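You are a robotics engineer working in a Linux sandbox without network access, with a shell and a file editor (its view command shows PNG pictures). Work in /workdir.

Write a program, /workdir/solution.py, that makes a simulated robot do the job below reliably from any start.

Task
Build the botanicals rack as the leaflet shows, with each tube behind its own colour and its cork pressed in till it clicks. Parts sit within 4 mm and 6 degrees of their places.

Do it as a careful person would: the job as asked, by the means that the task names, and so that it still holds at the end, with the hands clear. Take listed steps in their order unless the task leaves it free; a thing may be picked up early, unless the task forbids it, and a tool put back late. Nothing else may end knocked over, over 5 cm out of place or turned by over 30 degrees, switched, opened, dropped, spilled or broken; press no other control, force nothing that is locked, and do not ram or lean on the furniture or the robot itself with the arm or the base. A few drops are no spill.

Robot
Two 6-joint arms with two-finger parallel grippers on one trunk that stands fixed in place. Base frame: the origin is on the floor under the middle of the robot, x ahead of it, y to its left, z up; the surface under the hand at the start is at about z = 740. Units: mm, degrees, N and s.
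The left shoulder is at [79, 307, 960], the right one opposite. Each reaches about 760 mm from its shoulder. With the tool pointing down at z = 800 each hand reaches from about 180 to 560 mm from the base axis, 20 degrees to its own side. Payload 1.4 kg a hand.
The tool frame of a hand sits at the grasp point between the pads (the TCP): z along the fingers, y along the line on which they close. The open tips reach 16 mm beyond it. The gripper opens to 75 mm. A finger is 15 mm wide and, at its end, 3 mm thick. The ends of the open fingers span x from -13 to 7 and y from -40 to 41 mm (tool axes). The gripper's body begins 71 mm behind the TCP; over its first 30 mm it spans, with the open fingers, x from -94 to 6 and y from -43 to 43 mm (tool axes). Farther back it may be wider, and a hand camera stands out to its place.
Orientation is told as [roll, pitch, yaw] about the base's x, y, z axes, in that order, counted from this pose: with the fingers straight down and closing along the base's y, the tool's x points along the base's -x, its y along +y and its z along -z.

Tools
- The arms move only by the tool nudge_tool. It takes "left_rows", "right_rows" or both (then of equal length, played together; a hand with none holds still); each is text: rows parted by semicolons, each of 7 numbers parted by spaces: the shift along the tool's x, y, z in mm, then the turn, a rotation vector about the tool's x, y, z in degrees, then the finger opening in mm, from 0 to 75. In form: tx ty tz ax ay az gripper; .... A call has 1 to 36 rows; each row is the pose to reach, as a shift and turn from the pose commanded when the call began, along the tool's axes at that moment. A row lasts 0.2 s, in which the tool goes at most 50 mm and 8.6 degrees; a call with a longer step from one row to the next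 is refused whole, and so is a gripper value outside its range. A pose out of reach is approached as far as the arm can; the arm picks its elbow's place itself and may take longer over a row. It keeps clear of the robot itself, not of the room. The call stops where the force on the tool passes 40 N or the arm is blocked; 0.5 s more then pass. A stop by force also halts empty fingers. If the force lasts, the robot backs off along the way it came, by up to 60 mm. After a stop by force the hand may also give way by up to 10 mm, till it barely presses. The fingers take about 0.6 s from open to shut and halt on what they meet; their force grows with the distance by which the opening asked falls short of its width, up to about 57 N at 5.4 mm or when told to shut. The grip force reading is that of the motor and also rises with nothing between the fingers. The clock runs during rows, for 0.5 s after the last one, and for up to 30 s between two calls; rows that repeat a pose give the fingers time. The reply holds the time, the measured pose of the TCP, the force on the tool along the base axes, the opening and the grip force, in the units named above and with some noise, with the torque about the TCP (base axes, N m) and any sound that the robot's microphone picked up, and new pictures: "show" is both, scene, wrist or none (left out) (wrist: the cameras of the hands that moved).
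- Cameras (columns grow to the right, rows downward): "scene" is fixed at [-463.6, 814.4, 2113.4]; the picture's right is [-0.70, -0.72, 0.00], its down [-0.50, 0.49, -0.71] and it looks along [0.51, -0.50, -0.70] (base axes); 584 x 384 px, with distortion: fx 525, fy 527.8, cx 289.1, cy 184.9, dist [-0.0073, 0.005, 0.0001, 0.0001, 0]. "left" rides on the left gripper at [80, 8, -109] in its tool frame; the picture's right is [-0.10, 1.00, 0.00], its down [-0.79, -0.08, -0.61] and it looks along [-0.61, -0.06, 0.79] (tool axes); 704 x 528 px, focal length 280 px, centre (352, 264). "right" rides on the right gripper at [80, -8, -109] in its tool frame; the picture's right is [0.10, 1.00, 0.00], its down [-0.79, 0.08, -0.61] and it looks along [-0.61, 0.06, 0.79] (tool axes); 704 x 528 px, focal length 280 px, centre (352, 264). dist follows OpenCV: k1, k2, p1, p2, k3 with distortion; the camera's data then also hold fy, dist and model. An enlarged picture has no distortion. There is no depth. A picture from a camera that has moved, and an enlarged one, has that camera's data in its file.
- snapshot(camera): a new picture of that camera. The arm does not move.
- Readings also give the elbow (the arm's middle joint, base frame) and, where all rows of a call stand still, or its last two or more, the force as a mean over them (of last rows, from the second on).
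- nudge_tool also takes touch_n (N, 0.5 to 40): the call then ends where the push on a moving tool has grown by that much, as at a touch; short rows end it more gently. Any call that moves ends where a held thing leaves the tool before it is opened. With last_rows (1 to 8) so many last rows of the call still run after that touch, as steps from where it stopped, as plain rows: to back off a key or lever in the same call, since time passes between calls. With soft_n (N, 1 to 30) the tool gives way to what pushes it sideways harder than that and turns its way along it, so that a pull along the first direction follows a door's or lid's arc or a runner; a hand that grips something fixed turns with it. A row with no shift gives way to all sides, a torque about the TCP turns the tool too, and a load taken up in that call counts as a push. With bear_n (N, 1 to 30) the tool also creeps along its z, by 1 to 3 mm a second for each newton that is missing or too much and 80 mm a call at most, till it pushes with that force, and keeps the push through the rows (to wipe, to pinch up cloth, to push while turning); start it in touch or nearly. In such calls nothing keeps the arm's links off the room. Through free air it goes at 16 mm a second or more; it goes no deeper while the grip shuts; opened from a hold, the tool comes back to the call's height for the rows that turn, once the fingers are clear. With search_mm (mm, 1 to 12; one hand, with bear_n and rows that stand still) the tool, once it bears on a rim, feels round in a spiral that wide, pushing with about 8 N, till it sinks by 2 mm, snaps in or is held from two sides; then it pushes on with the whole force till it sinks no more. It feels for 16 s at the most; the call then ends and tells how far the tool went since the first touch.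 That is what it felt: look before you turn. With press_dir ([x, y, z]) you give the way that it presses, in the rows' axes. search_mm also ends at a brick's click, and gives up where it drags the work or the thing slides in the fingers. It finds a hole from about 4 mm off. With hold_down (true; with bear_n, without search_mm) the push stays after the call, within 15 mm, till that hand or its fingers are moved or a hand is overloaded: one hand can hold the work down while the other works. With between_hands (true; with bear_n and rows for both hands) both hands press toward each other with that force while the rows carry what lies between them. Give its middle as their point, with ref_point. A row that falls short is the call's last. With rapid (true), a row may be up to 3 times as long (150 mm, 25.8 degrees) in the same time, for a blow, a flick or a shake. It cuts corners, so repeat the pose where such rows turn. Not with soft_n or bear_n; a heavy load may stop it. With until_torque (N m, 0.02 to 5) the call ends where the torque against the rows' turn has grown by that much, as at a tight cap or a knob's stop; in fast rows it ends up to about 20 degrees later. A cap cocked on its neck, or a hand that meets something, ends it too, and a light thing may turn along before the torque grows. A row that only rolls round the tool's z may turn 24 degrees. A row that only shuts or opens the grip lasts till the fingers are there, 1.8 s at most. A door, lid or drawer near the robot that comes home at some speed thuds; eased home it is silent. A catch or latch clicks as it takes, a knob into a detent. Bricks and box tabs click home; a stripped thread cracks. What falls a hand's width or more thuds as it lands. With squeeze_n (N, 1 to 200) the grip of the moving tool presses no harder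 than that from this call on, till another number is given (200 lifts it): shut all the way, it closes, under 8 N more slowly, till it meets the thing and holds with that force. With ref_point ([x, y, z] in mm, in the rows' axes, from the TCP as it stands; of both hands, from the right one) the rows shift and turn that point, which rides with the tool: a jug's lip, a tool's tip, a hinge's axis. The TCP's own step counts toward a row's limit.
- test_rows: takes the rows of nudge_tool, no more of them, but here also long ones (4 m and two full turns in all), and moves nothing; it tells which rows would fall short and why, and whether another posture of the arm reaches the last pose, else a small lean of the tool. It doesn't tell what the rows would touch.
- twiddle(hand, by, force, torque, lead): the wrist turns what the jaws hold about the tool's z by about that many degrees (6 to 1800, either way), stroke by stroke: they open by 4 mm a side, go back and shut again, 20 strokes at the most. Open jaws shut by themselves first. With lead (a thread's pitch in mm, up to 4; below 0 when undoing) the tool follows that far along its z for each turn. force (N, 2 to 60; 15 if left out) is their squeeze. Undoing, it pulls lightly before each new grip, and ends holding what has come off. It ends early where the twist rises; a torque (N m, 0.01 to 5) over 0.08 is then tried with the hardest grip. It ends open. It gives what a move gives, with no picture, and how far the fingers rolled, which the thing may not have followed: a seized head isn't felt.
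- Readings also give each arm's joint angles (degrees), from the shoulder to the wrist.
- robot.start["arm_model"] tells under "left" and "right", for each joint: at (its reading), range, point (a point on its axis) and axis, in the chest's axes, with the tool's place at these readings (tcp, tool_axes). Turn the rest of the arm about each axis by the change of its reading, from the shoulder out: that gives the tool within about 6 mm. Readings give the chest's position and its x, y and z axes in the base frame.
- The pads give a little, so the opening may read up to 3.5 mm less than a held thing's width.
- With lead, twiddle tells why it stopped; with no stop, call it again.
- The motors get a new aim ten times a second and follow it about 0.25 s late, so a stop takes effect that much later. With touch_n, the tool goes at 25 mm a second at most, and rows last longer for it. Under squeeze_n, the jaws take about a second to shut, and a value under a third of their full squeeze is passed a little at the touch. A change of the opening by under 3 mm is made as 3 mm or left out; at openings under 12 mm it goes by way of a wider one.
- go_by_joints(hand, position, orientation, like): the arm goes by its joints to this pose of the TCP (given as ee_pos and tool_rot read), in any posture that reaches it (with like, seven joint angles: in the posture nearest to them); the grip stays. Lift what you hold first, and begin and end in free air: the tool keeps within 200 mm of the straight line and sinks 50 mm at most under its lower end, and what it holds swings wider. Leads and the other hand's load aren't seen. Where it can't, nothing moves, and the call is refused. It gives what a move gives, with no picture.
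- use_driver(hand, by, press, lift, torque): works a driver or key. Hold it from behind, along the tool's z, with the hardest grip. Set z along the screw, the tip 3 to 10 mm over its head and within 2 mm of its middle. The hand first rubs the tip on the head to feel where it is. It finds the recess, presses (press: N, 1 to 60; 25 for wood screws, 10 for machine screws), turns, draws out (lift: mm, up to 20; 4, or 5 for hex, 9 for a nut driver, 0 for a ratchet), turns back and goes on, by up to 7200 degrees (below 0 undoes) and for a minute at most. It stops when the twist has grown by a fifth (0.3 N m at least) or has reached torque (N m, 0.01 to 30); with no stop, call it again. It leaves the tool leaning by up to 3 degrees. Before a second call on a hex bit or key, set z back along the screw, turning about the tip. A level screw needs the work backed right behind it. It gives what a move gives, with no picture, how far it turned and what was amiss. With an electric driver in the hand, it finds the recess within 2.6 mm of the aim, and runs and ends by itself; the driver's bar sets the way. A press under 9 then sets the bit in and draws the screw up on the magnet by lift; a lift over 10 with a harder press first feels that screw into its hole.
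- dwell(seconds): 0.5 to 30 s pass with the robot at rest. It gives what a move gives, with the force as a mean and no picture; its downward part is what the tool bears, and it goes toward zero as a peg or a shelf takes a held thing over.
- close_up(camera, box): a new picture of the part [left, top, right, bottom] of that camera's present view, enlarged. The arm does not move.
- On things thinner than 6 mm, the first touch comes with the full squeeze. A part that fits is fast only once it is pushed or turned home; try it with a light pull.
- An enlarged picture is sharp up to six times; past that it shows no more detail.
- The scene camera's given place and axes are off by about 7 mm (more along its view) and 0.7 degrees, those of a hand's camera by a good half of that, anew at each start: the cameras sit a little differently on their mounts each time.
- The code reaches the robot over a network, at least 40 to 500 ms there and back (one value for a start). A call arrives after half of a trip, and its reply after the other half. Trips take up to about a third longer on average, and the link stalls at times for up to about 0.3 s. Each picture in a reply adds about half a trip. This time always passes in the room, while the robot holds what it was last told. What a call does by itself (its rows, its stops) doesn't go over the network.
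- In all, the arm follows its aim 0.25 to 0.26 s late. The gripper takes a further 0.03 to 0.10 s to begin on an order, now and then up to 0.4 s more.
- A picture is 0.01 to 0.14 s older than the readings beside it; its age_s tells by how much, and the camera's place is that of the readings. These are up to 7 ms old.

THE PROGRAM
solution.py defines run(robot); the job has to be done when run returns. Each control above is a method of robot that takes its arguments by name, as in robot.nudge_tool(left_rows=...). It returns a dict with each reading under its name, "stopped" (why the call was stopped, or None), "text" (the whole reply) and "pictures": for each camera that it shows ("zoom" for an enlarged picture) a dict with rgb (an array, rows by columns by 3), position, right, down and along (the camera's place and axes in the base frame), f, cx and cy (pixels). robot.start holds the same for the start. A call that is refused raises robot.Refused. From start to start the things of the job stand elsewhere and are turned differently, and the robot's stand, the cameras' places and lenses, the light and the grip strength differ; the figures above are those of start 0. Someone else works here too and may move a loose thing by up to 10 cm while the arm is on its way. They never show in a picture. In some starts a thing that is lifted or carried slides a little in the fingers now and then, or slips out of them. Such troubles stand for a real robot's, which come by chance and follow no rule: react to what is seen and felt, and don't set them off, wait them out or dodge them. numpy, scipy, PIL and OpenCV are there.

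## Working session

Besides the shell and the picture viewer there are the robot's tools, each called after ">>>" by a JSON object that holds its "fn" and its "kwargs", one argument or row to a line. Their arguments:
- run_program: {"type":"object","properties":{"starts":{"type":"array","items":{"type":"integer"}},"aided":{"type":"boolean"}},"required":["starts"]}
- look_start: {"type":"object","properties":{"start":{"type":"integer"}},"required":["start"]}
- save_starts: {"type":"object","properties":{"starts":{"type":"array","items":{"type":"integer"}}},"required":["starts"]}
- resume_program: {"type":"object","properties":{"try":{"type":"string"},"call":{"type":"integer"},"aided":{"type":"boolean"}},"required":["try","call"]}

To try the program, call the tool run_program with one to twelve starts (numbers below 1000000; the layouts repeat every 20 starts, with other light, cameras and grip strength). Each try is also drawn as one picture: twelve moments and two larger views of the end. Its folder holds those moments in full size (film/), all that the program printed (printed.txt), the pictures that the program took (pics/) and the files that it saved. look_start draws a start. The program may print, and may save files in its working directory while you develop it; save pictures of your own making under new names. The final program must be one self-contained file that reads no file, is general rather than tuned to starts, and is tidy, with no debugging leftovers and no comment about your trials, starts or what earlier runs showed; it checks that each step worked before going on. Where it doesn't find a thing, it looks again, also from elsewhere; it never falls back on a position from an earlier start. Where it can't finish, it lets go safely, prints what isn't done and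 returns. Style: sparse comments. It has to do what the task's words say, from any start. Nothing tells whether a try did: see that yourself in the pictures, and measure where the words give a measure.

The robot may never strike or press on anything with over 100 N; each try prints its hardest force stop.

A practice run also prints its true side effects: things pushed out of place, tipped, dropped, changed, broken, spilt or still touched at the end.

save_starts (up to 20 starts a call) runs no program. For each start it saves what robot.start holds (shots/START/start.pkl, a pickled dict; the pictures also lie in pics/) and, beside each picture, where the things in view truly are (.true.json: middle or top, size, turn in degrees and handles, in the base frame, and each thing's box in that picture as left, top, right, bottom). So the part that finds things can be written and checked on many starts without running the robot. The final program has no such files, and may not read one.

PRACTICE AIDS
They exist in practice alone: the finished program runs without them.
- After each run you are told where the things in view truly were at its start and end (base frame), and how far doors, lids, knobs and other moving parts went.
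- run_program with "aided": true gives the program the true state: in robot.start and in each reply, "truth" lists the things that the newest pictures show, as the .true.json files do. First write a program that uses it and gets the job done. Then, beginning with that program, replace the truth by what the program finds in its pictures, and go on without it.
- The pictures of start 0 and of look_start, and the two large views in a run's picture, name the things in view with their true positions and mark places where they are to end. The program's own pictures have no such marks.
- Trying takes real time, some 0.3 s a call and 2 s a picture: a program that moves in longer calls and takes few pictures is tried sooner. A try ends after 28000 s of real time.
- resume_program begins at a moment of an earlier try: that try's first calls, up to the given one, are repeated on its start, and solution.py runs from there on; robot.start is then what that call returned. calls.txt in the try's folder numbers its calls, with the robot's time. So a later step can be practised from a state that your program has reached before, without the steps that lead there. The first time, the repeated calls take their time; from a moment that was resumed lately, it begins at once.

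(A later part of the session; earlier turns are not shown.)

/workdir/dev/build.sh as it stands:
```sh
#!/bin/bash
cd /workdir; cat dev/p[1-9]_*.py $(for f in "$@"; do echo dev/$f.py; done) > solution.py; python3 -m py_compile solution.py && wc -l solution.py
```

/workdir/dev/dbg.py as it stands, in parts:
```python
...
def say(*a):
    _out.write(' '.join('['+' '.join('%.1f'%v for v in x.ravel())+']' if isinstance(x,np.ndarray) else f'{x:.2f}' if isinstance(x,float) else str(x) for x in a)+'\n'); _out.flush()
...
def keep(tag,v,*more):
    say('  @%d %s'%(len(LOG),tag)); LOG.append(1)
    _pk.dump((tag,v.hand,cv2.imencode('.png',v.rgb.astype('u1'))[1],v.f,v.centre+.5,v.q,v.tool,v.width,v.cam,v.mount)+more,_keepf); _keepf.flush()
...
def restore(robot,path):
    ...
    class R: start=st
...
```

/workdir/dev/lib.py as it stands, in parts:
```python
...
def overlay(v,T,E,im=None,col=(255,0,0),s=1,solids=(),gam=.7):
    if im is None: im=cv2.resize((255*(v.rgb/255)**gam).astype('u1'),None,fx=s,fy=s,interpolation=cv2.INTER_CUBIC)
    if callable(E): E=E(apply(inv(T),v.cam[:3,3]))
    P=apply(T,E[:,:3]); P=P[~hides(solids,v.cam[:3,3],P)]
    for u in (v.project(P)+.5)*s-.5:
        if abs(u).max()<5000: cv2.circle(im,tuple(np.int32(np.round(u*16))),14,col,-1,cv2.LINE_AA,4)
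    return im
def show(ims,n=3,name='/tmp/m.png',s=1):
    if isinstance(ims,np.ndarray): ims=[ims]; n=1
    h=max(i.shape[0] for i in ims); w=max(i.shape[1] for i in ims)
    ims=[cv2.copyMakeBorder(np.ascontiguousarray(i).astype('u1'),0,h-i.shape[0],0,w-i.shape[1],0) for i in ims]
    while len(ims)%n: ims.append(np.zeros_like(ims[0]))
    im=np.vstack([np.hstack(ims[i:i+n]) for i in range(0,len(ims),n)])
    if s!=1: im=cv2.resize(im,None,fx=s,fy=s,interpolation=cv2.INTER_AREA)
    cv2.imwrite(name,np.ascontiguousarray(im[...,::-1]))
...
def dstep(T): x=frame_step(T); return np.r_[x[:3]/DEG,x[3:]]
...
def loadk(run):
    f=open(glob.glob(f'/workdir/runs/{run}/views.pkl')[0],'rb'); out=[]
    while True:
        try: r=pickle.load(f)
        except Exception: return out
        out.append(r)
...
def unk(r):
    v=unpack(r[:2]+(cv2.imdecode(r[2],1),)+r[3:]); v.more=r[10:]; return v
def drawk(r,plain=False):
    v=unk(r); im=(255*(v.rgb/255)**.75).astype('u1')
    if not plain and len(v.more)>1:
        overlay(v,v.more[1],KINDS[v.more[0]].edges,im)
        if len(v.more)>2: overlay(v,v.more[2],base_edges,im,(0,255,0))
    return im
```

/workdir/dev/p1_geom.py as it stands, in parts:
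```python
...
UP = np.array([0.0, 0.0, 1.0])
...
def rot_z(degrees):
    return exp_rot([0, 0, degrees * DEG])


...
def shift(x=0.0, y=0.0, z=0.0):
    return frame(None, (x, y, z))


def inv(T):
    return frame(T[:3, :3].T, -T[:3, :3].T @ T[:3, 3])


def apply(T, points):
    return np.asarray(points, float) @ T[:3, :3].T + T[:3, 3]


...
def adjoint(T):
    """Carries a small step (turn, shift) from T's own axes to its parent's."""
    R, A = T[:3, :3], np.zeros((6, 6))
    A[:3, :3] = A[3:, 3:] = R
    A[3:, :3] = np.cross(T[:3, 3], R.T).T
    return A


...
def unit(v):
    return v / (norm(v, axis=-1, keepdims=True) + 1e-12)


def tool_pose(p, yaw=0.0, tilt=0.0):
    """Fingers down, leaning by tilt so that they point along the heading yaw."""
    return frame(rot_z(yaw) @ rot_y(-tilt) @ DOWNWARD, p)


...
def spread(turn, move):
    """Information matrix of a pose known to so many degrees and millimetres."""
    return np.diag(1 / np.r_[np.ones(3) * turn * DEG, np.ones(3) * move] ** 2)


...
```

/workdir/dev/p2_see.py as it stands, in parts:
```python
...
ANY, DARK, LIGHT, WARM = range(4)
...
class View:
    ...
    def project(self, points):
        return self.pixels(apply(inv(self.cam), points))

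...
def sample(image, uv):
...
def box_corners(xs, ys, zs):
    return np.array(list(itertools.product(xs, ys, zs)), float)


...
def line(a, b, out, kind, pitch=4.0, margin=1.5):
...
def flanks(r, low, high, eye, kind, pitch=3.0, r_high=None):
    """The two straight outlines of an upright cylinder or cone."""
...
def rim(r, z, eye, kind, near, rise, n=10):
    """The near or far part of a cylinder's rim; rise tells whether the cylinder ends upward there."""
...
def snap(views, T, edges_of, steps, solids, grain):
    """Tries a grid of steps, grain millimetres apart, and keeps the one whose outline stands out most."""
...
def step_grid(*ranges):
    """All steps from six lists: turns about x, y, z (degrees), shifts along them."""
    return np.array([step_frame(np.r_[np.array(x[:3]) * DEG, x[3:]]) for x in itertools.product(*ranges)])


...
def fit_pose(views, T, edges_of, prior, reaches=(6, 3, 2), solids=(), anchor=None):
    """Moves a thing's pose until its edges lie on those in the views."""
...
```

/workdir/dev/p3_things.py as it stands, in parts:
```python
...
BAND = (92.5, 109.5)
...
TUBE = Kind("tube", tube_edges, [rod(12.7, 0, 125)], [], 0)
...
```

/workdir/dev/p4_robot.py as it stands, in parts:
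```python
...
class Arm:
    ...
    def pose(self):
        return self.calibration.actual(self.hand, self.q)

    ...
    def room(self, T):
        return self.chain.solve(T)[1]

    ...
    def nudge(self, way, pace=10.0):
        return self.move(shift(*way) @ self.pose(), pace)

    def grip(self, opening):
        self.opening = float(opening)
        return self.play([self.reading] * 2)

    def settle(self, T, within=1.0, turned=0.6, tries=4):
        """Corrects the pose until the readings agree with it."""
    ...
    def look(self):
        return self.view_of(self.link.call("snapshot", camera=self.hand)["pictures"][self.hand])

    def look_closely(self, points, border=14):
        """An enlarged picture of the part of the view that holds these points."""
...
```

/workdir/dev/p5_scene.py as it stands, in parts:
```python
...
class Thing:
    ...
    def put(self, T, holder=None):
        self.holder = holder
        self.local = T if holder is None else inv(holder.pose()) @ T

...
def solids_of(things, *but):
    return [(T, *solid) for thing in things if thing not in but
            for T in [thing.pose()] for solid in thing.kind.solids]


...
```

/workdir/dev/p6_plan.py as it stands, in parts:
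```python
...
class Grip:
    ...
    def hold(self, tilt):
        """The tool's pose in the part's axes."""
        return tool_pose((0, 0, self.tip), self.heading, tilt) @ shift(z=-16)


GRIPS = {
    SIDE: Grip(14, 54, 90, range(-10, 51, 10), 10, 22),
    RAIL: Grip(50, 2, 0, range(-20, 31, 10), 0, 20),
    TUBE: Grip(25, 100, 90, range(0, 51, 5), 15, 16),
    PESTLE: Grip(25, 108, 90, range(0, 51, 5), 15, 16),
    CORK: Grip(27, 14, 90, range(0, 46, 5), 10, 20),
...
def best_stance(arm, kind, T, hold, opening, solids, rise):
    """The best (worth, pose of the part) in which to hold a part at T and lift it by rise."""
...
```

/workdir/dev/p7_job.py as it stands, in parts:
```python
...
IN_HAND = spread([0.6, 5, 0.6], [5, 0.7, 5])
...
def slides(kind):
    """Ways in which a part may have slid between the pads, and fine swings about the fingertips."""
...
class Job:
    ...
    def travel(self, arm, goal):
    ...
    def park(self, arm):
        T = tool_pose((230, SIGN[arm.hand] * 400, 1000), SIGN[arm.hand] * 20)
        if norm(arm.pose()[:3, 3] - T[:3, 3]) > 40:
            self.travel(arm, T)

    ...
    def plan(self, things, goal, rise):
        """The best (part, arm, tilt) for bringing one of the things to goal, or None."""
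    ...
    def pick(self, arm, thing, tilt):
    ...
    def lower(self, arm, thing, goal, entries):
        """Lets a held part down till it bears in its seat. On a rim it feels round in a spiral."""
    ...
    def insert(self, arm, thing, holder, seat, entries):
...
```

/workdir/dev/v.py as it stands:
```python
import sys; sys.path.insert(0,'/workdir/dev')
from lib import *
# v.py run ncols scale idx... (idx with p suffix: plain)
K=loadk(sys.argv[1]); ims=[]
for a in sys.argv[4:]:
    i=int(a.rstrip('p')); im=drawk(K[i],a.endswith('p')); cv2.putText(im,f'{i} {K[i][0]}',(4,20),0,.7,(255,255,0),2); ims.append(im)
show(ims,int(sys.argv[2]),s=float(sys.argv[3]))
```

```bash
cd /workdir; cat > dev/l.sh <<'E'
#!/bin/bash
# l.sh run 'from-pattern' nth count : compact log
awk -v p="$2" -v n="${3:-1}" '$0~p{c++} c>=n' /workdir/runs/$1/log.txt | grep -v 'snapshot\|close_up\|^  @' | head -${4:-80} | sed 's/-0\.0/0/g; s/\b0\.0\b/0/g' | cut -c1-170
E
chmod +x dev/l.sh; grep -h 'CAUGHT\|OPEN\|PLAN\|TROUB\| at ' runs/013_start*/log.txt; dev/l.sh 013_start3 'PLAN blue' 1 130
```

```text
PLAN side right 20
  at 36 [-0.4 -0.4 -0.3 0.2 -1.3 45.8]
  at 20 [0.2 -0.2 -0.1 2.3 -1.4 34.0]
  at 9 [0.3 0.1 -0.1 -0.0 1.2 24.2]
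OPEN side [0.4 0.4 -0.0 -0.5 0.2 0.3]
PLAN side left 10
  at 36 [0.9 0.1 0.8 -3.6 4.9 53.7]
  at 20 [-0.1 0.2 -0.5 0.4 0.3 33.9]
  at 9 [0.0 -0.3 -0.4 2.4 0.8 23.3]
OPEN side [0.0 -0.2 -0.3 0.3 -0.5 1.8]
PLAN rail right 0
  at 36 [0.6 -0.4 -0.7 -0.8 2.0 47.8]
  at 20 [-0.1 -0.2 0.1 0.5 -0.2 37.1]
  at 9 [-0.1 -0.0 0.1 1.5 0.6 23.6]
OPEN rail [-0.6 0.0 0.3 -1.6 0.1 -0.4]
PLAN blue right 25
TROUBLE no clear way for the hand
PLAN side right 10
  at 36 [0.4 0.4 -0.3 -1.0 1.8 51.9]
  at 20 [0.3 -0.2 0.0 0.2 0.3 32.8]
  at 9 [0.1 -0.0 0.1 -0.9 1.2 23.9]
CAUGHT side 2 13.56 [-0.1 -1.8 4.5]
OPEN side [0.1 -0.0 0.2 -0.1 -1.0 1.0]
PLAN side left 10
  at 36 [0.4 -0.3 0.2 1.4 2.6 54.2]
  at 20 [0.5 0.1 -0.0 0.3 1.2 35.4]
  at 9 [-0.2 0.2 0.3 -0.1 -1.0 21.2]
OPEN side [-0.1 0.1 0.1 1.3 0.9 3.9]
PLAN rail right 0
  at 36 [-0.2 -0.7 -0.2 1.0 0.2 53.9]
  at 20 [0.3 0.2 0.1 -0.5 0.8 35.5]
  at 9 [-0.2 -0.2 -0.0 0.6 -1.3 24.5]
OPEN rail [-0.4 0.1 -0.1 -0.8 0.5 -0.9]
PLAN blue right 15
  at 36 [-0.3 -0.7 -0.1 1.2 -1.7 126.1]
  at 20 [-0.3 -0.2 0.4 -1.9 0.3 109.7]
  at 9 [-0.1 0.3 -0.0 -0.1 0.4 96.8]
OPEN blue [0.7 0.3 0.1 -0.8 1.7 0.8]
PLAN brown right 15
  at 36 [0.3 0.3 0.2 -2.1 1.6 127.3]
  at 20 [0.3 -0.2 0.0 -0.2 1.4 109.0]
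  at 9 [-0.2 -0.1 0.2 0.3 -2.4 99.9]
TROUBLE the brown does not go in
PLAN blue right 15
travel right [468.0 -452.0 935.0] [468.0 -452.0 915.0]
 #142 r 23 [350.4 -24.4 -46.7 20.2 -1.7 132.2 41.0]  -> [474.6 -456.9 943.2] F [-2.3 0.5 -0.1] w 40.60  
 #143 r 1 [0 -1.8 6.4 0 0 0 41.0]  -> [474.8 -460.1 938.0] F [3.2 0 1.1] w 40.60  
 #144 r 2 [6.6 1.2 19.8 0.1 0.4 -0.1 41.0]  -> [474.9 -460.2 916.4] F [2.1 -1.0 0.9] w 40.60  
  stand blue 0.88 69 [-0.1 0 0.3 0.4 0.3 -1.5]
 #146 r 3 [5.7 0.9 17.7 0 0 0 41.0]  -> [475.3 -460.4 898.5] F [1.3 -0.4 1.4] w 40.60  
 #147 r 5 [9.8 1.5 30.4 0 0.2 -0.1 41.0] {'touch_n': 20} -> [475.0 -460.4 866.8] F [0.1 0.6 1.1] w 40.60  
  stand blue 0.90 69 [0 0 0 0 0 0.6]
  standz blue 0.87 138 [0.1 -0.1 0 0.1 -0.5 1.2]
 #150 r 1 [2.2 0.3 4.7 0 0 0 41.0]  -> [474.4 -460.0 862.1] F [0 -0.8 0.6] w 40.60  
grasp miss [0 0.2 0.1 0.1 -0.3 -0.5]
 #151 r 2 [0 0 0 0 0 0 0]  -> [474.8 -460.2 860.9] F [-0.6 0.3 2.4] w 23.80  
 #152 r 7 [-11.8 -2.1 -38.3 0 0 0 0]  -> [473.1 -459.6 892.7] F [0.1 0 -1.1] w 23.80  
travel right [466.0 -452.0 1011.0] [299.0 -323.0 1020.0] [409.0 -221.0 992.0]
 #153 r 6 [-35.0 -6.6 -115.0 0 0 0 0]  -> [472.9 -459.6 1018.2] F [-2.9 0.6 -2.8] w 23.80  
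 #154 r 9 [200.0 -7.8 -65.2 -7.2 -0.6 -25.6 0]  -> [308.4 -331.5 1021.6] F [1.7 -0.4 1.6] w 23.80  
 #155 r 7 [-74.3 132.8 42.2 -7.8 -2.2 -25.8 0]  -> [415.8 -224.5 994.6] F [-2.4 -0.3 -0.8] w 23.80  
  rack 0.90 327 [-0.1 -0.6 0.2 1.9 0.3 -0.9]
  rack 0.94 639 [-0.1 0.1 0 -0.8 0.2 1.0]
  mounted rail 0.95 463 [0 0.2 -0.1 0 0.1 -0.4]
  at 36 [-0.3 -0.7 -0.1 1.2 -1.7 126.1]
  held 0.86 70 [-0.5 -0.2 0 0.3 -2.3 1.4] [0.2 0.5 -0.1 0.8 0.1 -1.6]
 #158 r 5 [3.0 -0.5 18.5 -0.8 -0.9 0.4 0]  -> [420.7 -223.3 976.4] F [0.2 0 0.3] w 23.80  
  rack 0.94 191 [0.2 0 -0.1 0.4 -0.3 -0.6]
  rack 0.95 645 [-0.1 -0.1 0 -0.3 0 0.2]
  mounted rail 0.94 460 [0 0.2 -0.1 -0.1 0.1 -0.3]
  at 20 [-0.3 -0.2 0.4 -1.9 0.3 109.7]
  held 0.86 140 [0 0 0 0 0 0] [0.2 0.5 -0.1 0.7 0.1 -1.6]
 #161 r 3 [4.4 -1.5 11.0 0 -0.3 0.4 0]  -> [420.8 -226.2 963.6] F [2.3 0.5 -0.2] w 23.80  
  rack 0.91 449 [0 0 0 -0.3 0 -0.1]
  rack 0.93 629 [0 0 0 0 0 0.1]
  mounted rail 0.93 444 [-0.1 0.2 -0.1 -0.1 0.1 -0.3]
  at 9 [-0.1 0.3 0 -0.1 0.4 96.8]
 #164 r 1 [1.1 0.1 2.2 0 0 0 0]  -> [420.7 -226.1 961.3] F [2.2 0.3 1.6] w 23.80  
   creep [-0.6 0.4 94.9] 0.65 
 #165 r 1 [1.1 -0.6 2.3 0 0 0 0]  -> [420.9 -226.2 959.2] F [1.5 -0.1 -0.1] w 23.80  
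   creep [-0.2 0.8 92.8] 1.03 
 #166 r 1 [1.4 0.1 2.1 0 0 0 0]  -> [419.5 -226.8 955.3] F [0.6 0.5 0.6] w 23.80  
   creep [0 -1.2 88.9] 0.00 
 #167 r 1 [-0.4 0.1 2.7 0 0 0 0]  -> [421.1 -226.3 955.0] F [-0.2 0.3 -0.3] w 23.80  
   creep [0.4 1.3 88.6] 2.14 
 #168 r 1 [1.9 1.6 1.9 0 0 -0.1 0]  -> [419.4 -225.2 951.2] F [0.9 -0.4 0.7] w 23.80  
   creep [0.1 -0.8 84.8] 0.88 
 #169 r 1 [0.3 0.2 2.5 0 0 0 0]  -> [420.2 -225.3 949.8] F [0.2 -0.4 1.1] w 23.80  
   creep [-0.4 0.3 83.4] 1.97 
 #170 r 1 [0.8 0 2.3 0 0 0 0]  -> [420.0 -225.1 947.3] F [0.4 -0.8 -1.3] w 23.80  
   creep [-0.4 0.1 80.9] 1.98 
 #171 r 2 [2.1 0.2 6.6 0 0 0 0]  -> [420.2 -225.5 941.9] F [-0.1 -0.6 -0.9] w 23.80  
   creep [-0.4 0.5 75.5] 3.58 
 #172 r 2 [2.3 0.2 6.6 0 0 0 0]  -> [419.3 -225.8 935.1] F [0.1 0 -0.2] w 23.80  
   creep [-0.2 -0.5 68.7] 3.81 
 #173 r 2 [1.8 0.3 6.7 0 0 0 0]  -> [419.5 -225.6 928.9] F [0.5 0.5 0.1] w 23.80  
   creep [-0.2 -0.1 62.5] 4.61 
 #174 r 2 [2.0 0.3 6.7 0 0 0 0]  -> [420.3 -225.1 921.7] F [-0.2 -1.3 0.3] w 23.80  
   creep [-0.1 0.8 55.3] 4.41 
 #175 r 2 [2.5 0.4 6.5 0 0 0 0]  -> [420.7 -225.3 914.8] F [0.4 -0.4 -0.9] w 23.80  
   creep [-0.1 0.9 48.4] 4.52 
 #176 r 2 [2.5 0.4 6.5 0 0 0 0]  -> [419.2 -225.0 907.5] F [1.0 -0.6 -0.1] w 23.80  
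   creep [0.1 -0.6 41.2] 4.25 
 #177 r 2 [1.8 0.5 6.7 0 0 0 0]  -> [420.2 -224.4 901.5] F [1.4 -0.3 1.0] w 23.80  
   creep [-0.2 0.6 35.2] 5.24 
 #178 r 2 [2.3 0.4 6.6 0 0 0 0]  -> [419.9 -224.7 894.2] F [0.4 -0.4 -0.1] w 23.80  
   creep [0 -0.1 27.9] 4.96 
 #179 r 2 [2.0 0.4 6.7 0 0 0 0]  -> [419.8 -224.8 886.8] F [0.6 -0.2 0.2] w 23.80  
   creep [0.1 -0.3 20.5] 4.57 
 #180 r 1 [0.5 0.2 2.4 0 0 0 0]  -> [421.3 -225.7 884.5] F [2.6 0.1 0.1] w 23.80  
   creep [0.1 0.9 18.2] 4.76 
 #181 r 1 [1.1 0.3 2.2 0 0 0 0]  -> [420.4 -225.0 882.2] F [0.8 0.7 0.2] w 23.80  
   creep [0.2 0.2 15.9] 4.97 
 #182 r 1 [0.8 0.3 2.3 0 0 0 0]  -> [420.8 -224.1 879.9] F [-0.3 -0.5 -0.4] w 23.80  
   creep [0 0.7 13.6] 5.16 
 #183 r 1 [1.0 0.2 2.3 0 0 0 0]  -> [420.4 -224.5 877.1] F [-0.8 1.5 0] w 23.80  
   creep [0 0.2 10.8] 4.87 
 #184 r 1 [0.8 0.2 2.3 0 0 0 0]  -> [420.5 -224.4 874.6] F [0.5 0.5 0.5] w 23.80  
   creep [0.1 0.2 8.3] 4.87 
 #185 r 1 [0.8 0.2 2.3 0 0 0 0]  -> [420.1 -224.3 872.3] F [-0.5 -0.8 -1.0] w 23.80  
   creep [0.1 -0.2 6.0] 5.08 
 #186 r 1 [0.6 0.2 2.4 0 0 0 0]  -> [419.8 -224.0 869.3] F [0.8 1.0 -0.4] w 23.80  
   creep [-0.1 -0.5 3.0] 4.58 
 #187 r 1 [0.5 0.1 2.4 0 0 0 0]  -> [420.3 -224.1 867.0] F [0.6 -0.2 1.8] w 23.80  
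   creep [-0.1 -0.2 0.7] 4.79 
 #188 r 1 [0.6 0.1 2.4 0 0 0 0]  -> [420.3 -224.1 866.9] F [-0.8 0.3 1.4] w 23.80  
   creep [-0.1 -0.2 0.6] 7.19 
 #189 r 2 [-2.7 0.7 -4.7 0 0 0 0]  -> [420.4 -223.5 867.4] F [-0.3 -0.9 -0.1] w 23.80  
 #190 r 2 [0 0 0 0 0 0 33.0]  -> [421.3 -223.1 867.1] F [1.3 -0.2 -0.5] w 33.70  
OPEN blue [0.7 0.3 0.1 -0.8 1.7 0.8]
 #191 r 8 [-18.8 -4.5 -56.9 0.1 0.1 0.2 33.0]  -> [421.0 -225.0 925.1] F [-0.5 0.6 -0.7] w 33.70  
  rack 0.90 468 [-0.1 0 0.1 0.4 0.2 -0.4]
  mounted blue 0.88 60 [-0.9 -0.2 0 -0.2 0.5 -0.3]
CK 192 
PLAN brown right 15
travel right [402.0 -405.0 915.0]
 #193 r 8 [54.3 -181.2 -1.5 8.1 2.8 21.5 41.0]  -> [410.3 -411.2 920.6] F [-2.6 1.7 -2.2] w 40.60  
  stand brown 0.86 69 [-0.1 -0.1 0 0 -0.5 -0.1]
 #195 r 3 [6.9 -0.6 21.0 0 0 0 41.0]  -> [410.9 -414.3 900.9] F [0.2 0 0.2] w 40.60  
 #196 r 1 [1.7 2.3 1.7 -0.1 0 -0.2 41.0]  -> [408.5 -412.5 896.9] F [0.4 0 0.4] w 40.60  
 #197 r 4 [6.9 2.8 28.5 -0.1 0.3 -0.3 41.0] {'touch_n': 20} -> [411.8 -413.0 870.0] F [0 -0.4 0.9] w 40.60  
  stand brown 0.86 69 [-0.2 0 0 -0.3 -0.6 0.3]
  standz brown 0.86 138 [-0.2 0.1 0 -0.4 -1.1 0.7]
 #200 r 2 [4.8 1.9 6.5 0 0 0 41.0]  -> [408.3 -411.4 860.7] F [1.1 0.3 -0.5] w 40.60  
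 #201 r 1 [-1.5 0.2 -1.1 0 0 0 41.0]  -> [408.4 -411.2 860.6] F [-1.4 -0.3 0.6] w 40.60  
 #202 r 1 [-1.4 0 -1.2 0 0 0 41.0]  -> [409.6 -411.4 862.1] F [-0.9 -0.2 -0.2] w 40.60  
grasp miss [-0.1 -0.5 0 -0.2 -0.1 0.1]
 #203 r 2 [0 0 0 0 0 0 0]  -> [409.9 -410.8 862.2] F [-1.0 0.5 -0.1] w 23.80  
 #204 r 7 [-11.4 -2.7 -38.3 0 0 0 0]  -> [408.3 -409.9 896.9] F [0.7 0.4 -0.8] w 23.80  
travel right [400.0 -403.0 916.0] [404.0 -291.0 1020.0] [408.0 -179.0 1010.0] [408.0 -179.0 990.0]
 #205 r 2 [-5.7 -1.3 -19.2 0 0 0 0]  -> [407.9 -410.1 917.2] F [-1.6 1.4 -1.1] w 23.80  
 #206 r 7 [-18.8 106.5 -111.1 -1.3 -1.1 -1.2 0]  -> [415.7 -296.2 1026.1] F [3.4 -1.0 0.9] w 23.80  
 #207 r 6 [15.5 115.0 2.9 -1.5 -0.5 -0.9 0]  -> [416.5 -182.5 1013.0] F [-0.4 -0.4 -0.7] w 23.80  
 #208 r 2 [4.6 2.7 19.5 0.1 0 0.1 0]  -> [420.3 -179.1 995.3] F [0.6 -0.2 0.8] w 23.80  
  rack 0.93 287 [0.2 0 0 0.1 -0.3 -0.2]
  rack 0.93 544 [-0.2 0 -0.1 -0.1 -0.1 0.1]
  mounted rail 0.95 437 [-0.1 0.2 -0.1 -0.1 0.1 -0.3]
  at 36 [0.3 0.3 0.2 -2.1 1.6 127.3]
  held 0.55 69 [11.8 -0.4 0 0.7 25.0 -1.4] [0.3 -11.8 -0.1 -0.2 0 4.9]
 #211 r 7 [6.2 -2.5 14.2 -0.8 12.0 -0.1 0]  -> [419.0 -181.7 978.1] F [-0.9 -0.8 -1.0] w 23.80  
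 #212 r 1 [0.4 -0.3 -1.9 -0.5 0.5 -0.3 0]  -> [419.3 -181.5 979.5] F [-1.9 -0.1 -1.9] w 23.80  
  rack 0.89 419 [0.2 -0.1 0 0.4 1.0 -0.1]
  rack 0.93 587 [0 0 0 0 0 0.1]
  mounted rail 0.93 429 [-0.1 0.2 -0.1 -0.1 0.1 -0.3]
  at 20 [0.3 -0.2 0 -0.2 1.4 109.0]
  held 0.71 139 [1.8 0.3 0 -0.5 -1.7 4.8] [0 -13.6 0 4.9 -0.2 0]
 #215 r 5 [-2.8 -0.5 16.5 0 2.0 -0.1 0]  -> [421.5 -182.5 965.5] F [-1.6 -0.4 -0.5] w 23.80  
  rack 0.91 407 [0.1 0 0 -0.2 0.2 -0.2]
  rack 0.92 570 [0 0 0 0 0 0.1]
  mounted rail 0.93 415 [-0.1 0.2 -0.1 -0.1 0.1 -0.3]
  at 9 [-0.2 -0.1 0.2 0.3 -2.4 99.9]
 #218 r 2 [-2.0 0.3 7.1 0 0 0 0]  -> [425.6 -181.9 960.1] F [0.5 0.6 0] w 23.80  
   creep [-1.4 2.2 94.4] 1.56 
```

```bash
cd /workdir; grep '@' runs/013_start3/log.txt | tail -12 | tr '\n' ' '; n=$(grep '@.*held' runs/013_start3/log.txt | tail -2 | head -1 | tr -dc 0-9); python3 dev/v.py 013_start3 2 1 ${n}p $n $((n+2)) $((n+5))
```

```text
  @30 low   @31 mounted   @32 stand   @33 stand   @34 standz   @35 mounted   @36 held   @37 mounted   @38 held   @39 mounted   @40 low   @41 blocked 
```

View /tmp/m.png

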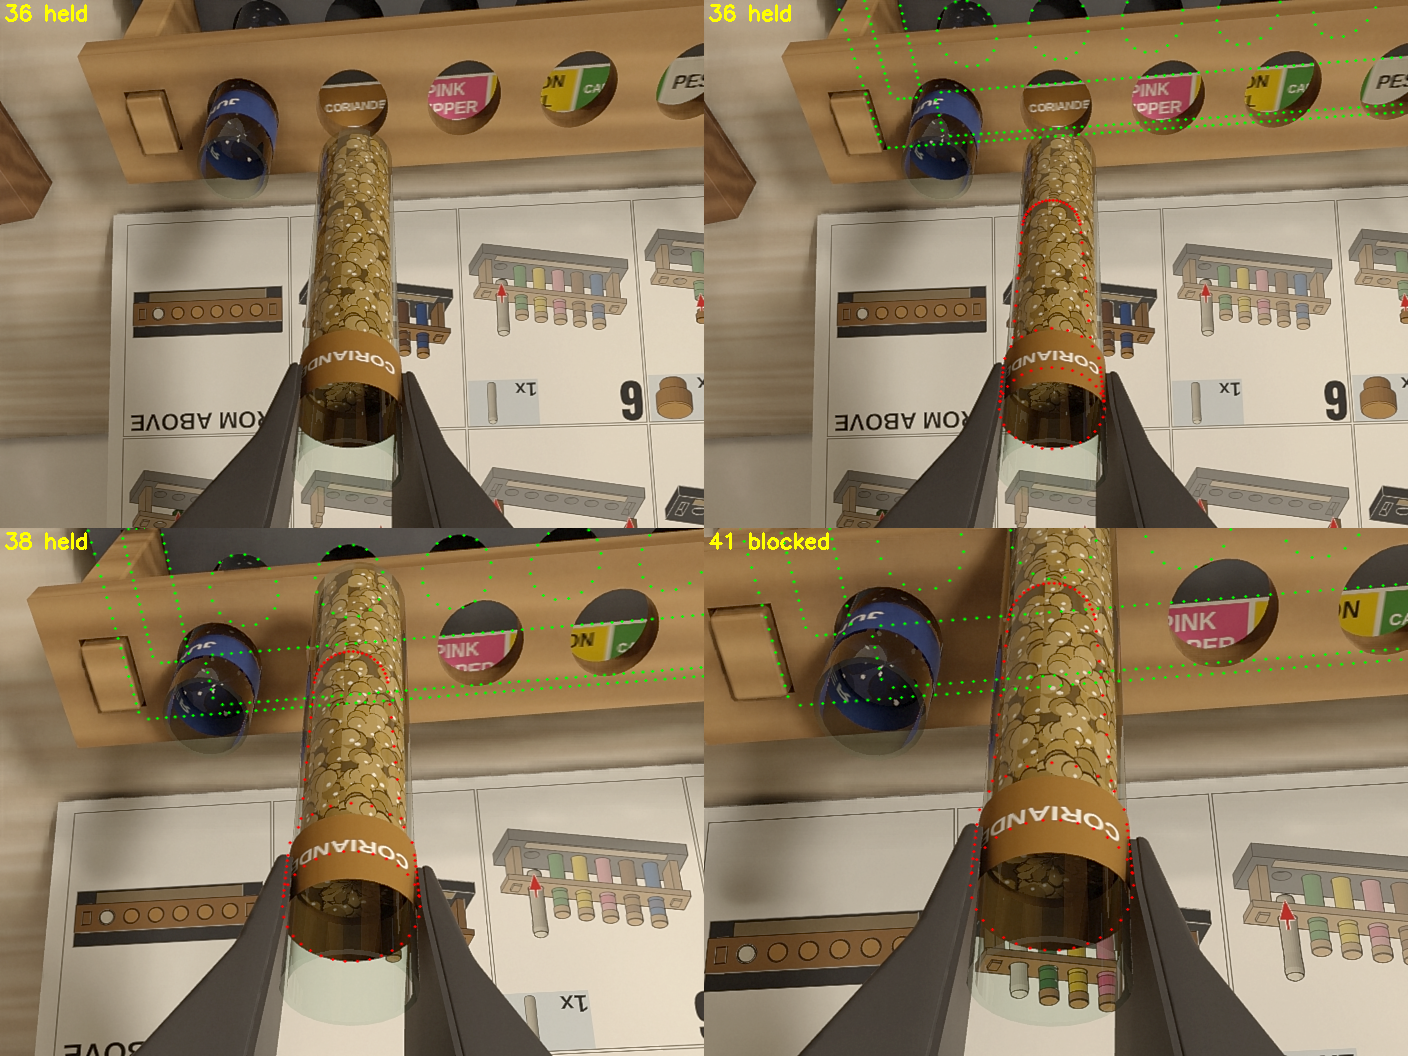

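```bash
cd /workdir; cat > /tmp/t40.py <<'E'
import sys; sys.path.insert(0,'/workdir/dev')
from lib import *
def band_edges(eye,R=12.8,B=BAND):
    return np.vstack([flanks(R, *B, eye, ANY, 2), rim(R, B[0], eye, ANY, True, -1, 20),
                      rim(R, B[1], eye, ANY, True, 1, 20), rim(R, B[1], eye, ANY, False, 1, 20)])
data=[]
K=loadk('011_start1')
for i,tilt in ((34,20),(28,15),(22,15)): data.append((unk(K[i]),GRIPS[TUBE].hold(tilt)))
K=loadk('013_start3')
for r in K:
    if r[0] in('held','low') and r[10]=='tube': data.append((unk(r),r[13]))
ims=[]
for v,h in data:
    v.cam=v.mount; T=inv(h); c=adjoint(T); prior=c.T@IN_HAND@c
    f=fit_pose([v],T,band_edges,prior,(4,3,2,2),(),inv(h))
    fine=slides(TUBE)[1]
    T1=snap([v],f.T,tube_edges,inv(f.T)@fine@f.T,(),.7); g=fit_pose([v],T1,tube_edges,prior,(2,2),(),inv(h))
    print(v.tag,'%.2f'%f.good,dstep(f.T@h),'| %.2f'%g.good,dstep(g.T@h),'bottom',(inv(f.T)@g.T)[:3,3])
    im=overlay(v,f.T,tube_edges); u=v.project(apply(f.T,[[0,0,70]]))[0].astype(int); ims.append(im[:,max(0,u[0]-110):u[0]+110])
show(ims,9,s=1)
E
python3 /tmp/t40.py
```

```text
held 0.00 [0. 0. 0. 0. 0. 0.] | 0.82 [-0.46 -1.4   0.14 -0.5   0.39 -1.64] bottom [-1.35  2.72  1.88]
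held 0.00 [0. 0. 0. 0. 0. 0.] | 0.71 [ 0.15  1.54 -0.05  0.42  0.27 -0.15] bottom [ 0.04 -3.56 -0.04]
held 0.00 [0. 0. 0. 0. 0. 0.] | 0.93 [ 0.3  -1.53 -0.1   1.01  0.33 -1.27] bottom [0.31 1.78 1.11]
held 1.00 [-0.06 -0.54  0.   -0.81  0.28  0.68] | 0.80 [ 0.23  1.   -0.07 -0.22  0.22 -0.7 ] bottom [ 0.65 -4.01  1.12]
held 0.98 [-0.04 -0.52 -0.   -0.86  0.28  0.73] | 0.79 [ 0.23  1.06 -0.07 -0.43  0.21 -0.46] bottom [ 0.64 -3.9   0.98]
low 0.98 [-0.05 -0.5  -0.   -0.79  0.26  0.65] | 0.84 [ 0.12  0.62 -0.03  0.43  0.01 -1.26] bottom [ 0.58 -3.92  1.49]
held 0.95 [-0.06 -0.1   0.   -2.02  0.21  2.24] | 0.87 [ 0.22  1.89 -0.07 -2.1   0.26  1.46] bottom [ 0.53 -4.13  0.7 ]
held 0.95 [-0.07 -0.04  0.01 -1.88  0.24  1.97] | 0.76 [-0.07  0.44  0.01 -1.29  0.23  1.08] bottom [ 0.   -1.76  0.68]
low 0.95 [-0.06 -0.14  0.   -1.85  0.23  1.92] | 0.81 [ 0.12  1.08 -0.04 -0.29  0.1  -0.44] bottom [ 0.5  -4.58  1.82]
```

View /tmp/m.png

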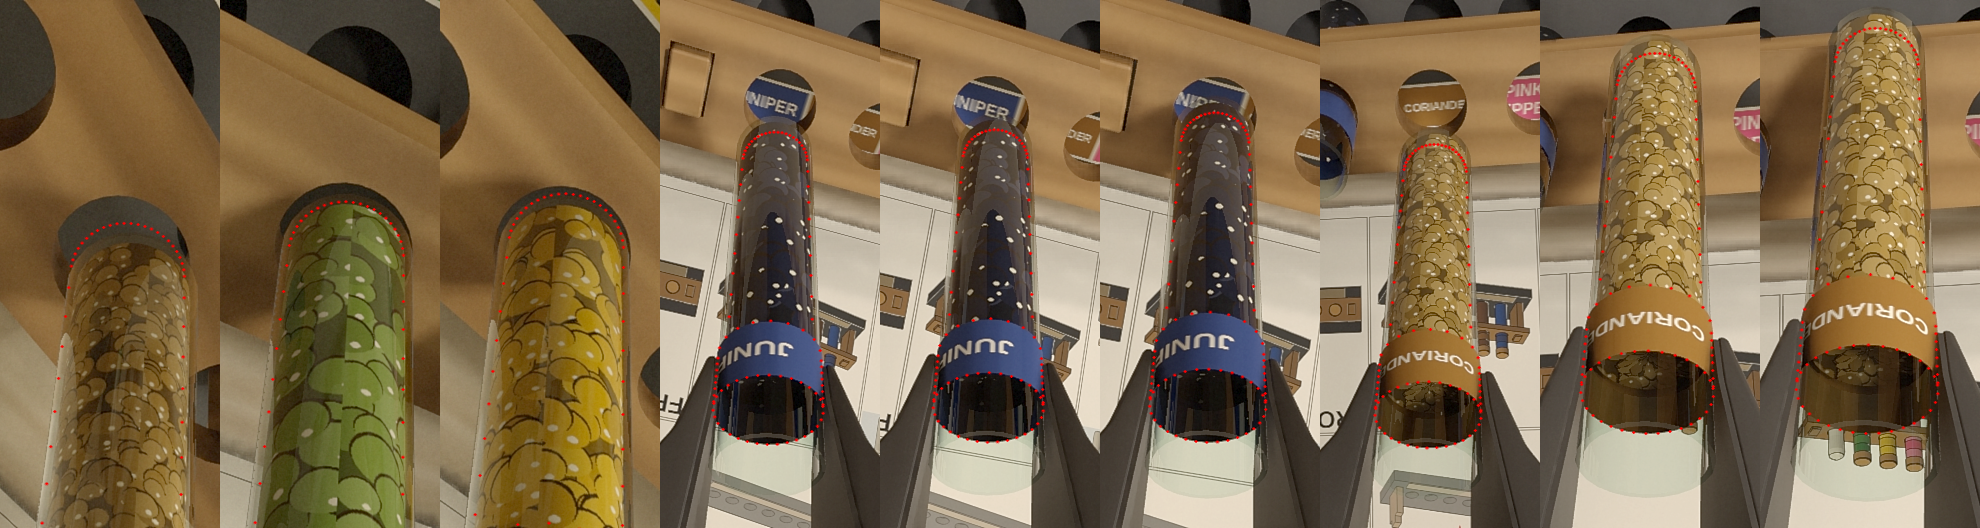

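```bash
cd /workdir; cat > dev/x10.py <<'E'
def run(robot):
    job=restore(robot,'/workdir/runs/013_start3/ck192.pkl'); L,R=job.arms
    named=lambda n:[t for t in job.things if t.name==n][0]
    for n in ('yellow','white'):
        t=named(n); home=t.local.copy(); holder=t.holder
        _,arm,tilt=job.plan([t],t.pose(),60); job.pick(R,t,15)
        keep('own0',R.look_closely(apply(t.pose(),t.kind.corners)),t.kind.name,t.pose(),job.base.pose(),R.hold)
        job.travel(R,tool_pose((300,-260,1020),0,15))
        keep('own',R.look_closely(apply(t.pose(),t.kind.corners)),t.kind.name,t.pose(),job.base.pose(),R.hold)
        p=t.pose()[:3,3]
        for yaw,dz in ((-75,95),(-75,30)):
            d=rot_z(yaw)@[1,0,0]
            G=tool_pose(p-d*110+[0,0,dz],yaw,52); say('room',L.room(G))
            job.travel(L,G); L.settle(G,3,1)
            keep('side',L.look(),t.kind.name,t.pose())
            for zs in ((-5,140),(-10,40),(80,140)):
                keep('sidez',L.look_closely(apply(t.pose(),box_corners((-15,15),(-15,15),zs))),t.kind.name,t.pose())
        job.park(L)
        goal=best_stance(R,t.kind,holder.pose()@home,R.hold,33,solids_of(job.things,t),60)[1]
        job.travel(R,goal@shift(z=50)@inv(t.local)); R.settle(goal@shift(z=42)@inv(t.local),2,.6)
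        s=job.lower(R,t,goal,[31]); R.grip(35); t.put(holder.pose()@home,holder); R.nudge(70*UP)
E
dev/build.sh dbg x10
```

```text
1529 solution.py
```

>>> {"fn": "resume_program", "kwargs": {
  "try": "013_start3",
  "call": 192
}}

```text
start 3: the program ran to its end; ended at 366 s after 105 calls; force stops 0; side effects: none; picture: runs/014_start3/film.png
truly, at the start (base frame, mm): slate rack base middle [424.0, -121.0, 752.0], turned 89.0 degrees; rack side middle [235.0, 138.0, 786.0], turned -94.0 degrees; rack side middle [248.0, 189.0, 786.0], turned -95.0 degrees; holed rail middle [273.0, -135.0, 746.0], turned 71.0 degrees; juniper tube middle [479.0, -459.0, 807.0], turned -84.0 degrees; coriander tube middle [414.0, -410.0, 807.0], turned -84.0 degrees; pink pepper tube middle [484.0, -514.0, 807.0], turned -84.0 degrees; lemon peel tube middle [424.0, -520.0, 807.0], turned -84.0 degrees; cardamom tube middle [419.0, -465.0, 807.0], turned -84.0 degrees; pestle middle [473.0, -404.0, 813.0], turned -84.0 degrees; cork middle [301.0, 73.0, 753.0], turned -150.0 degrees; cork middle [358.0, 105.0, 753.0], turned -114.0 degrees; cork middle [322.0, 236.0, 753.0], turned -92.0 degrees; cork middle [531.0, 114.0, 753.0], turned -105.0 degrees; cork middle [425.0, 181.0, 753.0], turned -89.0 degrees; filling block middle [449.0, -462.0, 758.0], turned -84.0 degrees
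truly, at the end (base frame, mm): slate rack base middle [424.0, -121.0, 752.0], turned 89.0 degrees; rack side middle [421.0, -261.0, 796.0], turned -91.0 degrees; rack side middle [428.0, 19.0, 796.0], turned -91.0 degrees; holed rail middle [424.0, -121.0, 832.0], turned 89.0 degrees; juniper tube middle [422.0, -226.0, 812.0], turned -32.0 degrees; coriander tube middle [413.0, -410.0, 807.0], turned -84.0 degrees; pink pepper tube middle [484.0, -514.0, 807.0], turned -84.0 degrees; lemon peel tube middle [426.0, -521.0, 807.0], turned -85.0 degrees; cardamom tube middle [419.0, -465.0, 807.0], turned -84.0 degrees; pestle middle [474.0, -405.0, 813.0], turned -85.0 degrees; cork middle [301.0, 73.0, 753.0], turned -150.0 degrees; cork middle [358.0, 105.0, 753.0], turned -114.0 degrees; cork middle [322.0, 236.0, 753.0], turned -92.0 degrees; cork middle [531.0, 114.0, 753.0], turned -105.0 degrees; cork middle [425.0, 181.0, 753.0], turned -89.0 degrees; filling block middle [449.0, -462.0, 758.0], turned -84.0 degrees
```

```bash
cd /workdir; grep '@\|room\|CAUGHT' runs/014_start3/log.txt | tr '\n' ' '; python3 - <<'E'
import sys; sys.path.insert(0,'/workdir/dev')
from lib import *
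K=loadk('014_start3'); ims=[]
for i,r in enumerate(K):
    if r[0]=='sidez':
        im=drawk(r,True); cv2.putText(im,str(i),(160,20),0,.7,(255,0,0),2); ims.append(im[:,150:554])
show([ims[i] for i in (0,4,2,6,10,8)],3)
E
```

```text
  @0 stand   @1 stand   @2 standz   @3 own0   @4 own room 52.39   @5 side   @6 sidez   @7 sidez   @8 sidez room 52.39   @9 side   @10 sidez   @11 sidez   @12 sidez   @13 stand   @14 stand   @15 standz   @16 own0   @17 own room 52.45   @18 side   @19 sidez   @20 sidez   @21 sidez room 52.45   @22 side   @23 sidez   @24 sidez   @25 sidez   @26 blocked CAUGHT white 9 31.12 [-0.4 -3.5 27.7] 
```

View /tmp/m.png

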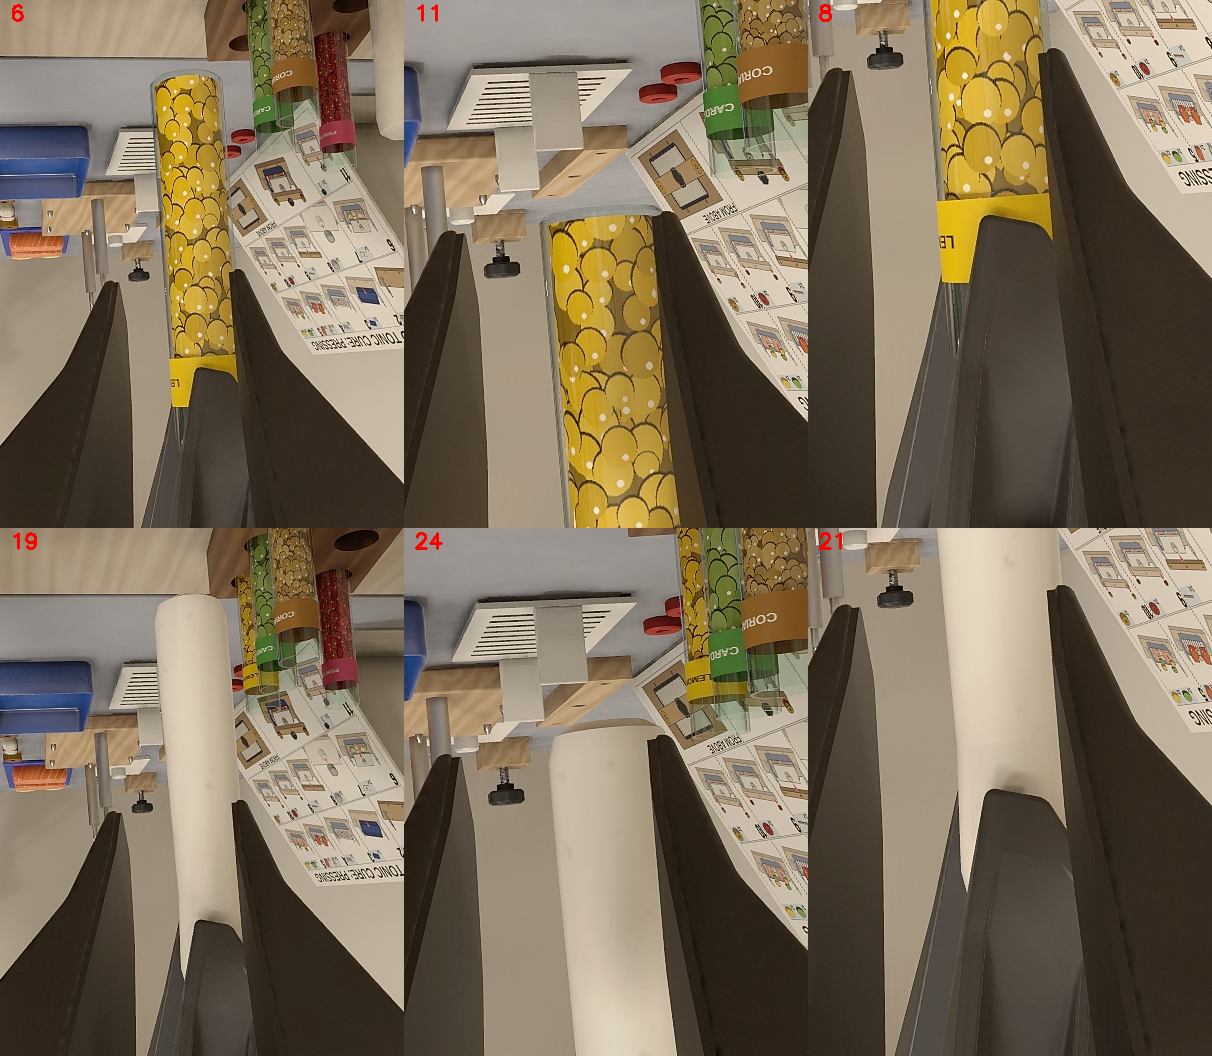

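```bash
cd /workdir; cat > /tmp/t41.py <<'E'
import sys; sys.path.insert(0,'/workdir/dev')
from lib import *
K=loadk('014_start3')
def unwrap(v,T,s=6,zr=(-6,142)):
    eye=apply(inv(T),v.cam[:3,3]); d=unit(eye*[1,1,0]); a=np.array([-d[1],d[0],0])
    zs=np.arange(zr[0],zr[1],1/s); xs=np.arange(-18,18,1/s)
    P=xs[:,None,None]*a+zs[None,:,None]*UP
    im=sample(v.rgb,v.project(apply(T,P))).astype('u1').copy()
    for z in range(0,141,5):
        c=int((z-zr[0])*s); cv2.line(im,(c,0),(c,8 if z%10 else 16),(255,0,0))
        if z%10==0: cv2.putText(im,str(z),(c+2,26),0,.4,(255,0,0))
    for x in(-12.5,12.5):
        for c in range(0,im.shape[1],12): im[int((x+18)*s),c:c+2]=(0,0,255)
    return im
ims=[]
for ids,name in(((6,7,8,10,11,12),'tube'),((19,20,21,23,24,25),'pestle')):
    V=[unk(K[i]) for i in ids]; T=V[0].more[1]
    E=(lambda eye:np.vstack([flanks(10.9,4,90,eye,ANY,3),rim(10.9,2,eye,ANY,True,-1,20),rim(12.8,92.5,eye,ANY,True,-1,12)])) if name=='tube' else (lambda eye:np.vstack([flanks(12.5,12,60,eye,ANY,3),rim(11,0,eye,ANY,True,-1,20)]))
    Ts=[]
    for grp in(V[:3],V[3:]):
        T1=snap(grp[:1],T,E,step_grid(np.arange(-2,2.1,1),np.arange(-2,2.1,1),[0],np.arange(-12,13,1.5),np.arange(-12,13,1.5),np.arange(-9,10,1.5)),(),1.5)
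        f=fit_pose(grp,T1,E,spread(2,5),(4,3,2,2),(),T); print(name,round(f.good,2),dstep(inv(T)@f.T)); ims.append(unwrap(grp[0],f.T,8))
show(ims,1)
E
python3 /tmp/t41.py
```

```text
Traceback (most recent call last):
  File "/tmp/t41.py", line 21, in <module>
    T1=snap(grp[:1],T,E,step_grid(np.arange(-2,2.1,1),np.arange(-2,2.1,1),[0],np.arange(-12,13,1.5),np.arange(-12,13,1.5),np.arange(-9,10,1.5)),(),1.5)
  File "/workdir/dev/p2_see.py", line 267, in snap
    change = sample(view.tones, uv + across) - sample(view.tones, uv - across)
             ~~~~~~^^^^^^^^^^^^^^^^^^^^^^^^^
  File "/workdir/dev/p2_see.py", line 87, in sample
    out = cv2.remap(image, flat[..., 0], flat[..., 1], cv2.INTER_LINEAR)
cv2.error: OpenCV(4.12.0) /io/opencv/modules/imgproc/src/imgwarp.cpp:1713: error: (-215:Assertion failed) dst.cols < SHRT_MAX && dst.rows < SHRT_MAX && src.cols < SHRT_MAX && src.rows < SHRT_MAX in function 'remap'
```

View /tmp/m.png

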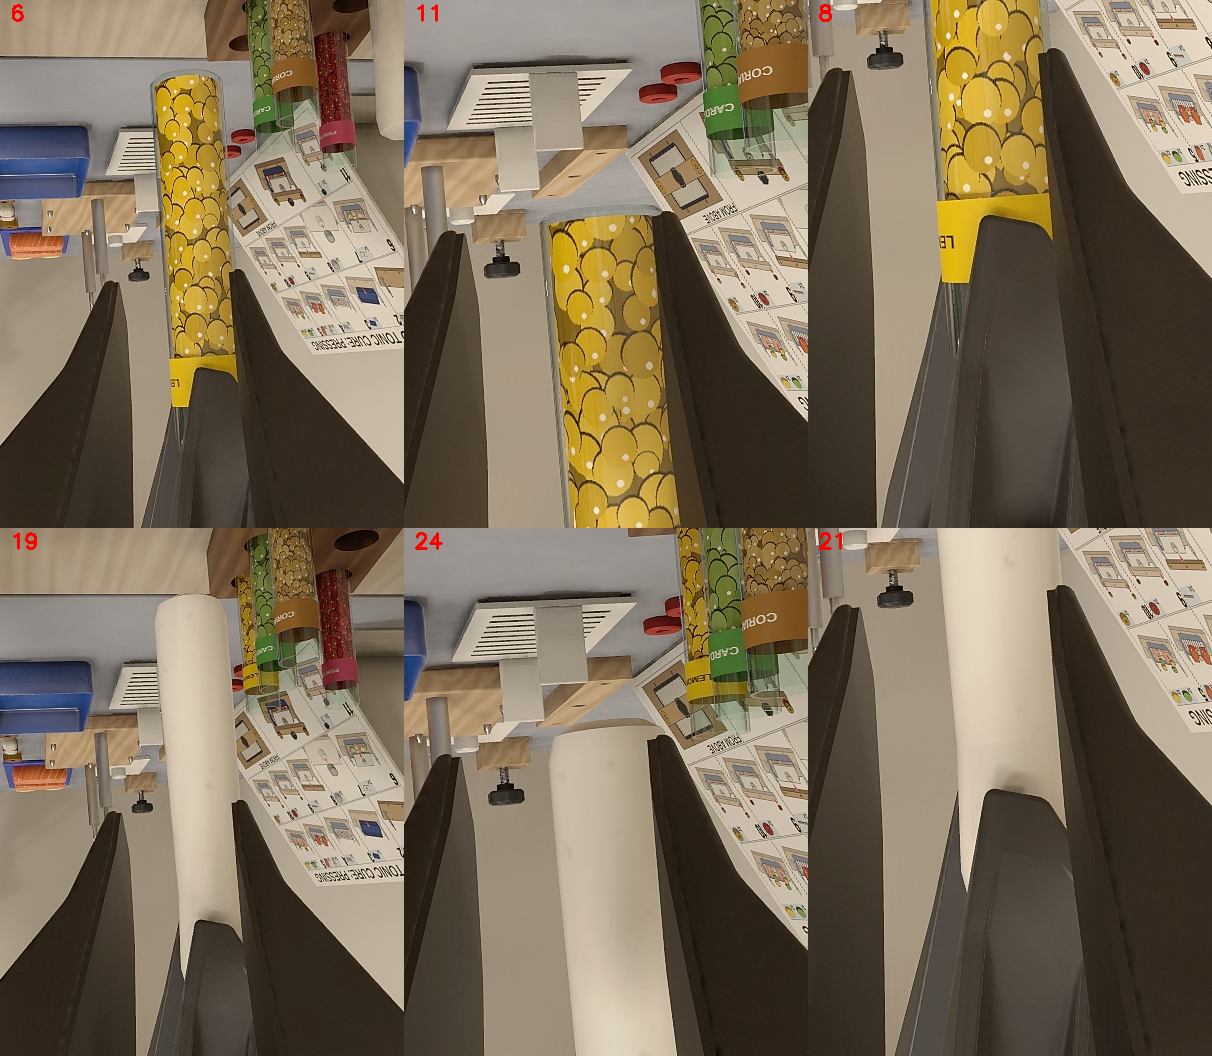

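```bash
cd /workdir; sed -i 's/step_grid(np.arange(-2,2.1,1),np.arange(-2,2.1,1),\[0\]/step_grid([-1.5,0,1.5],[-1.5,0,1.5],[0]/; s/np.arange(-12,13,1.5)/np.arange(-10.5,11,1.5)/g' /tmp/t41.py; python3 /tmp/t41.py
```

```text
tube 0.93 [-0.35  0.71 -0.   -3.41 -1.43  4.67]
tube 0.97 [ 0.17 -0.48  0.   -3.94 -0.22  3.75]
pestle 0.96 [-0.78  0.34 -0.    2.5   1.73  1.5 ]
pestle 0.9 [-0.66 -0.44  0.   -1.59  1.72 -6.69]
```

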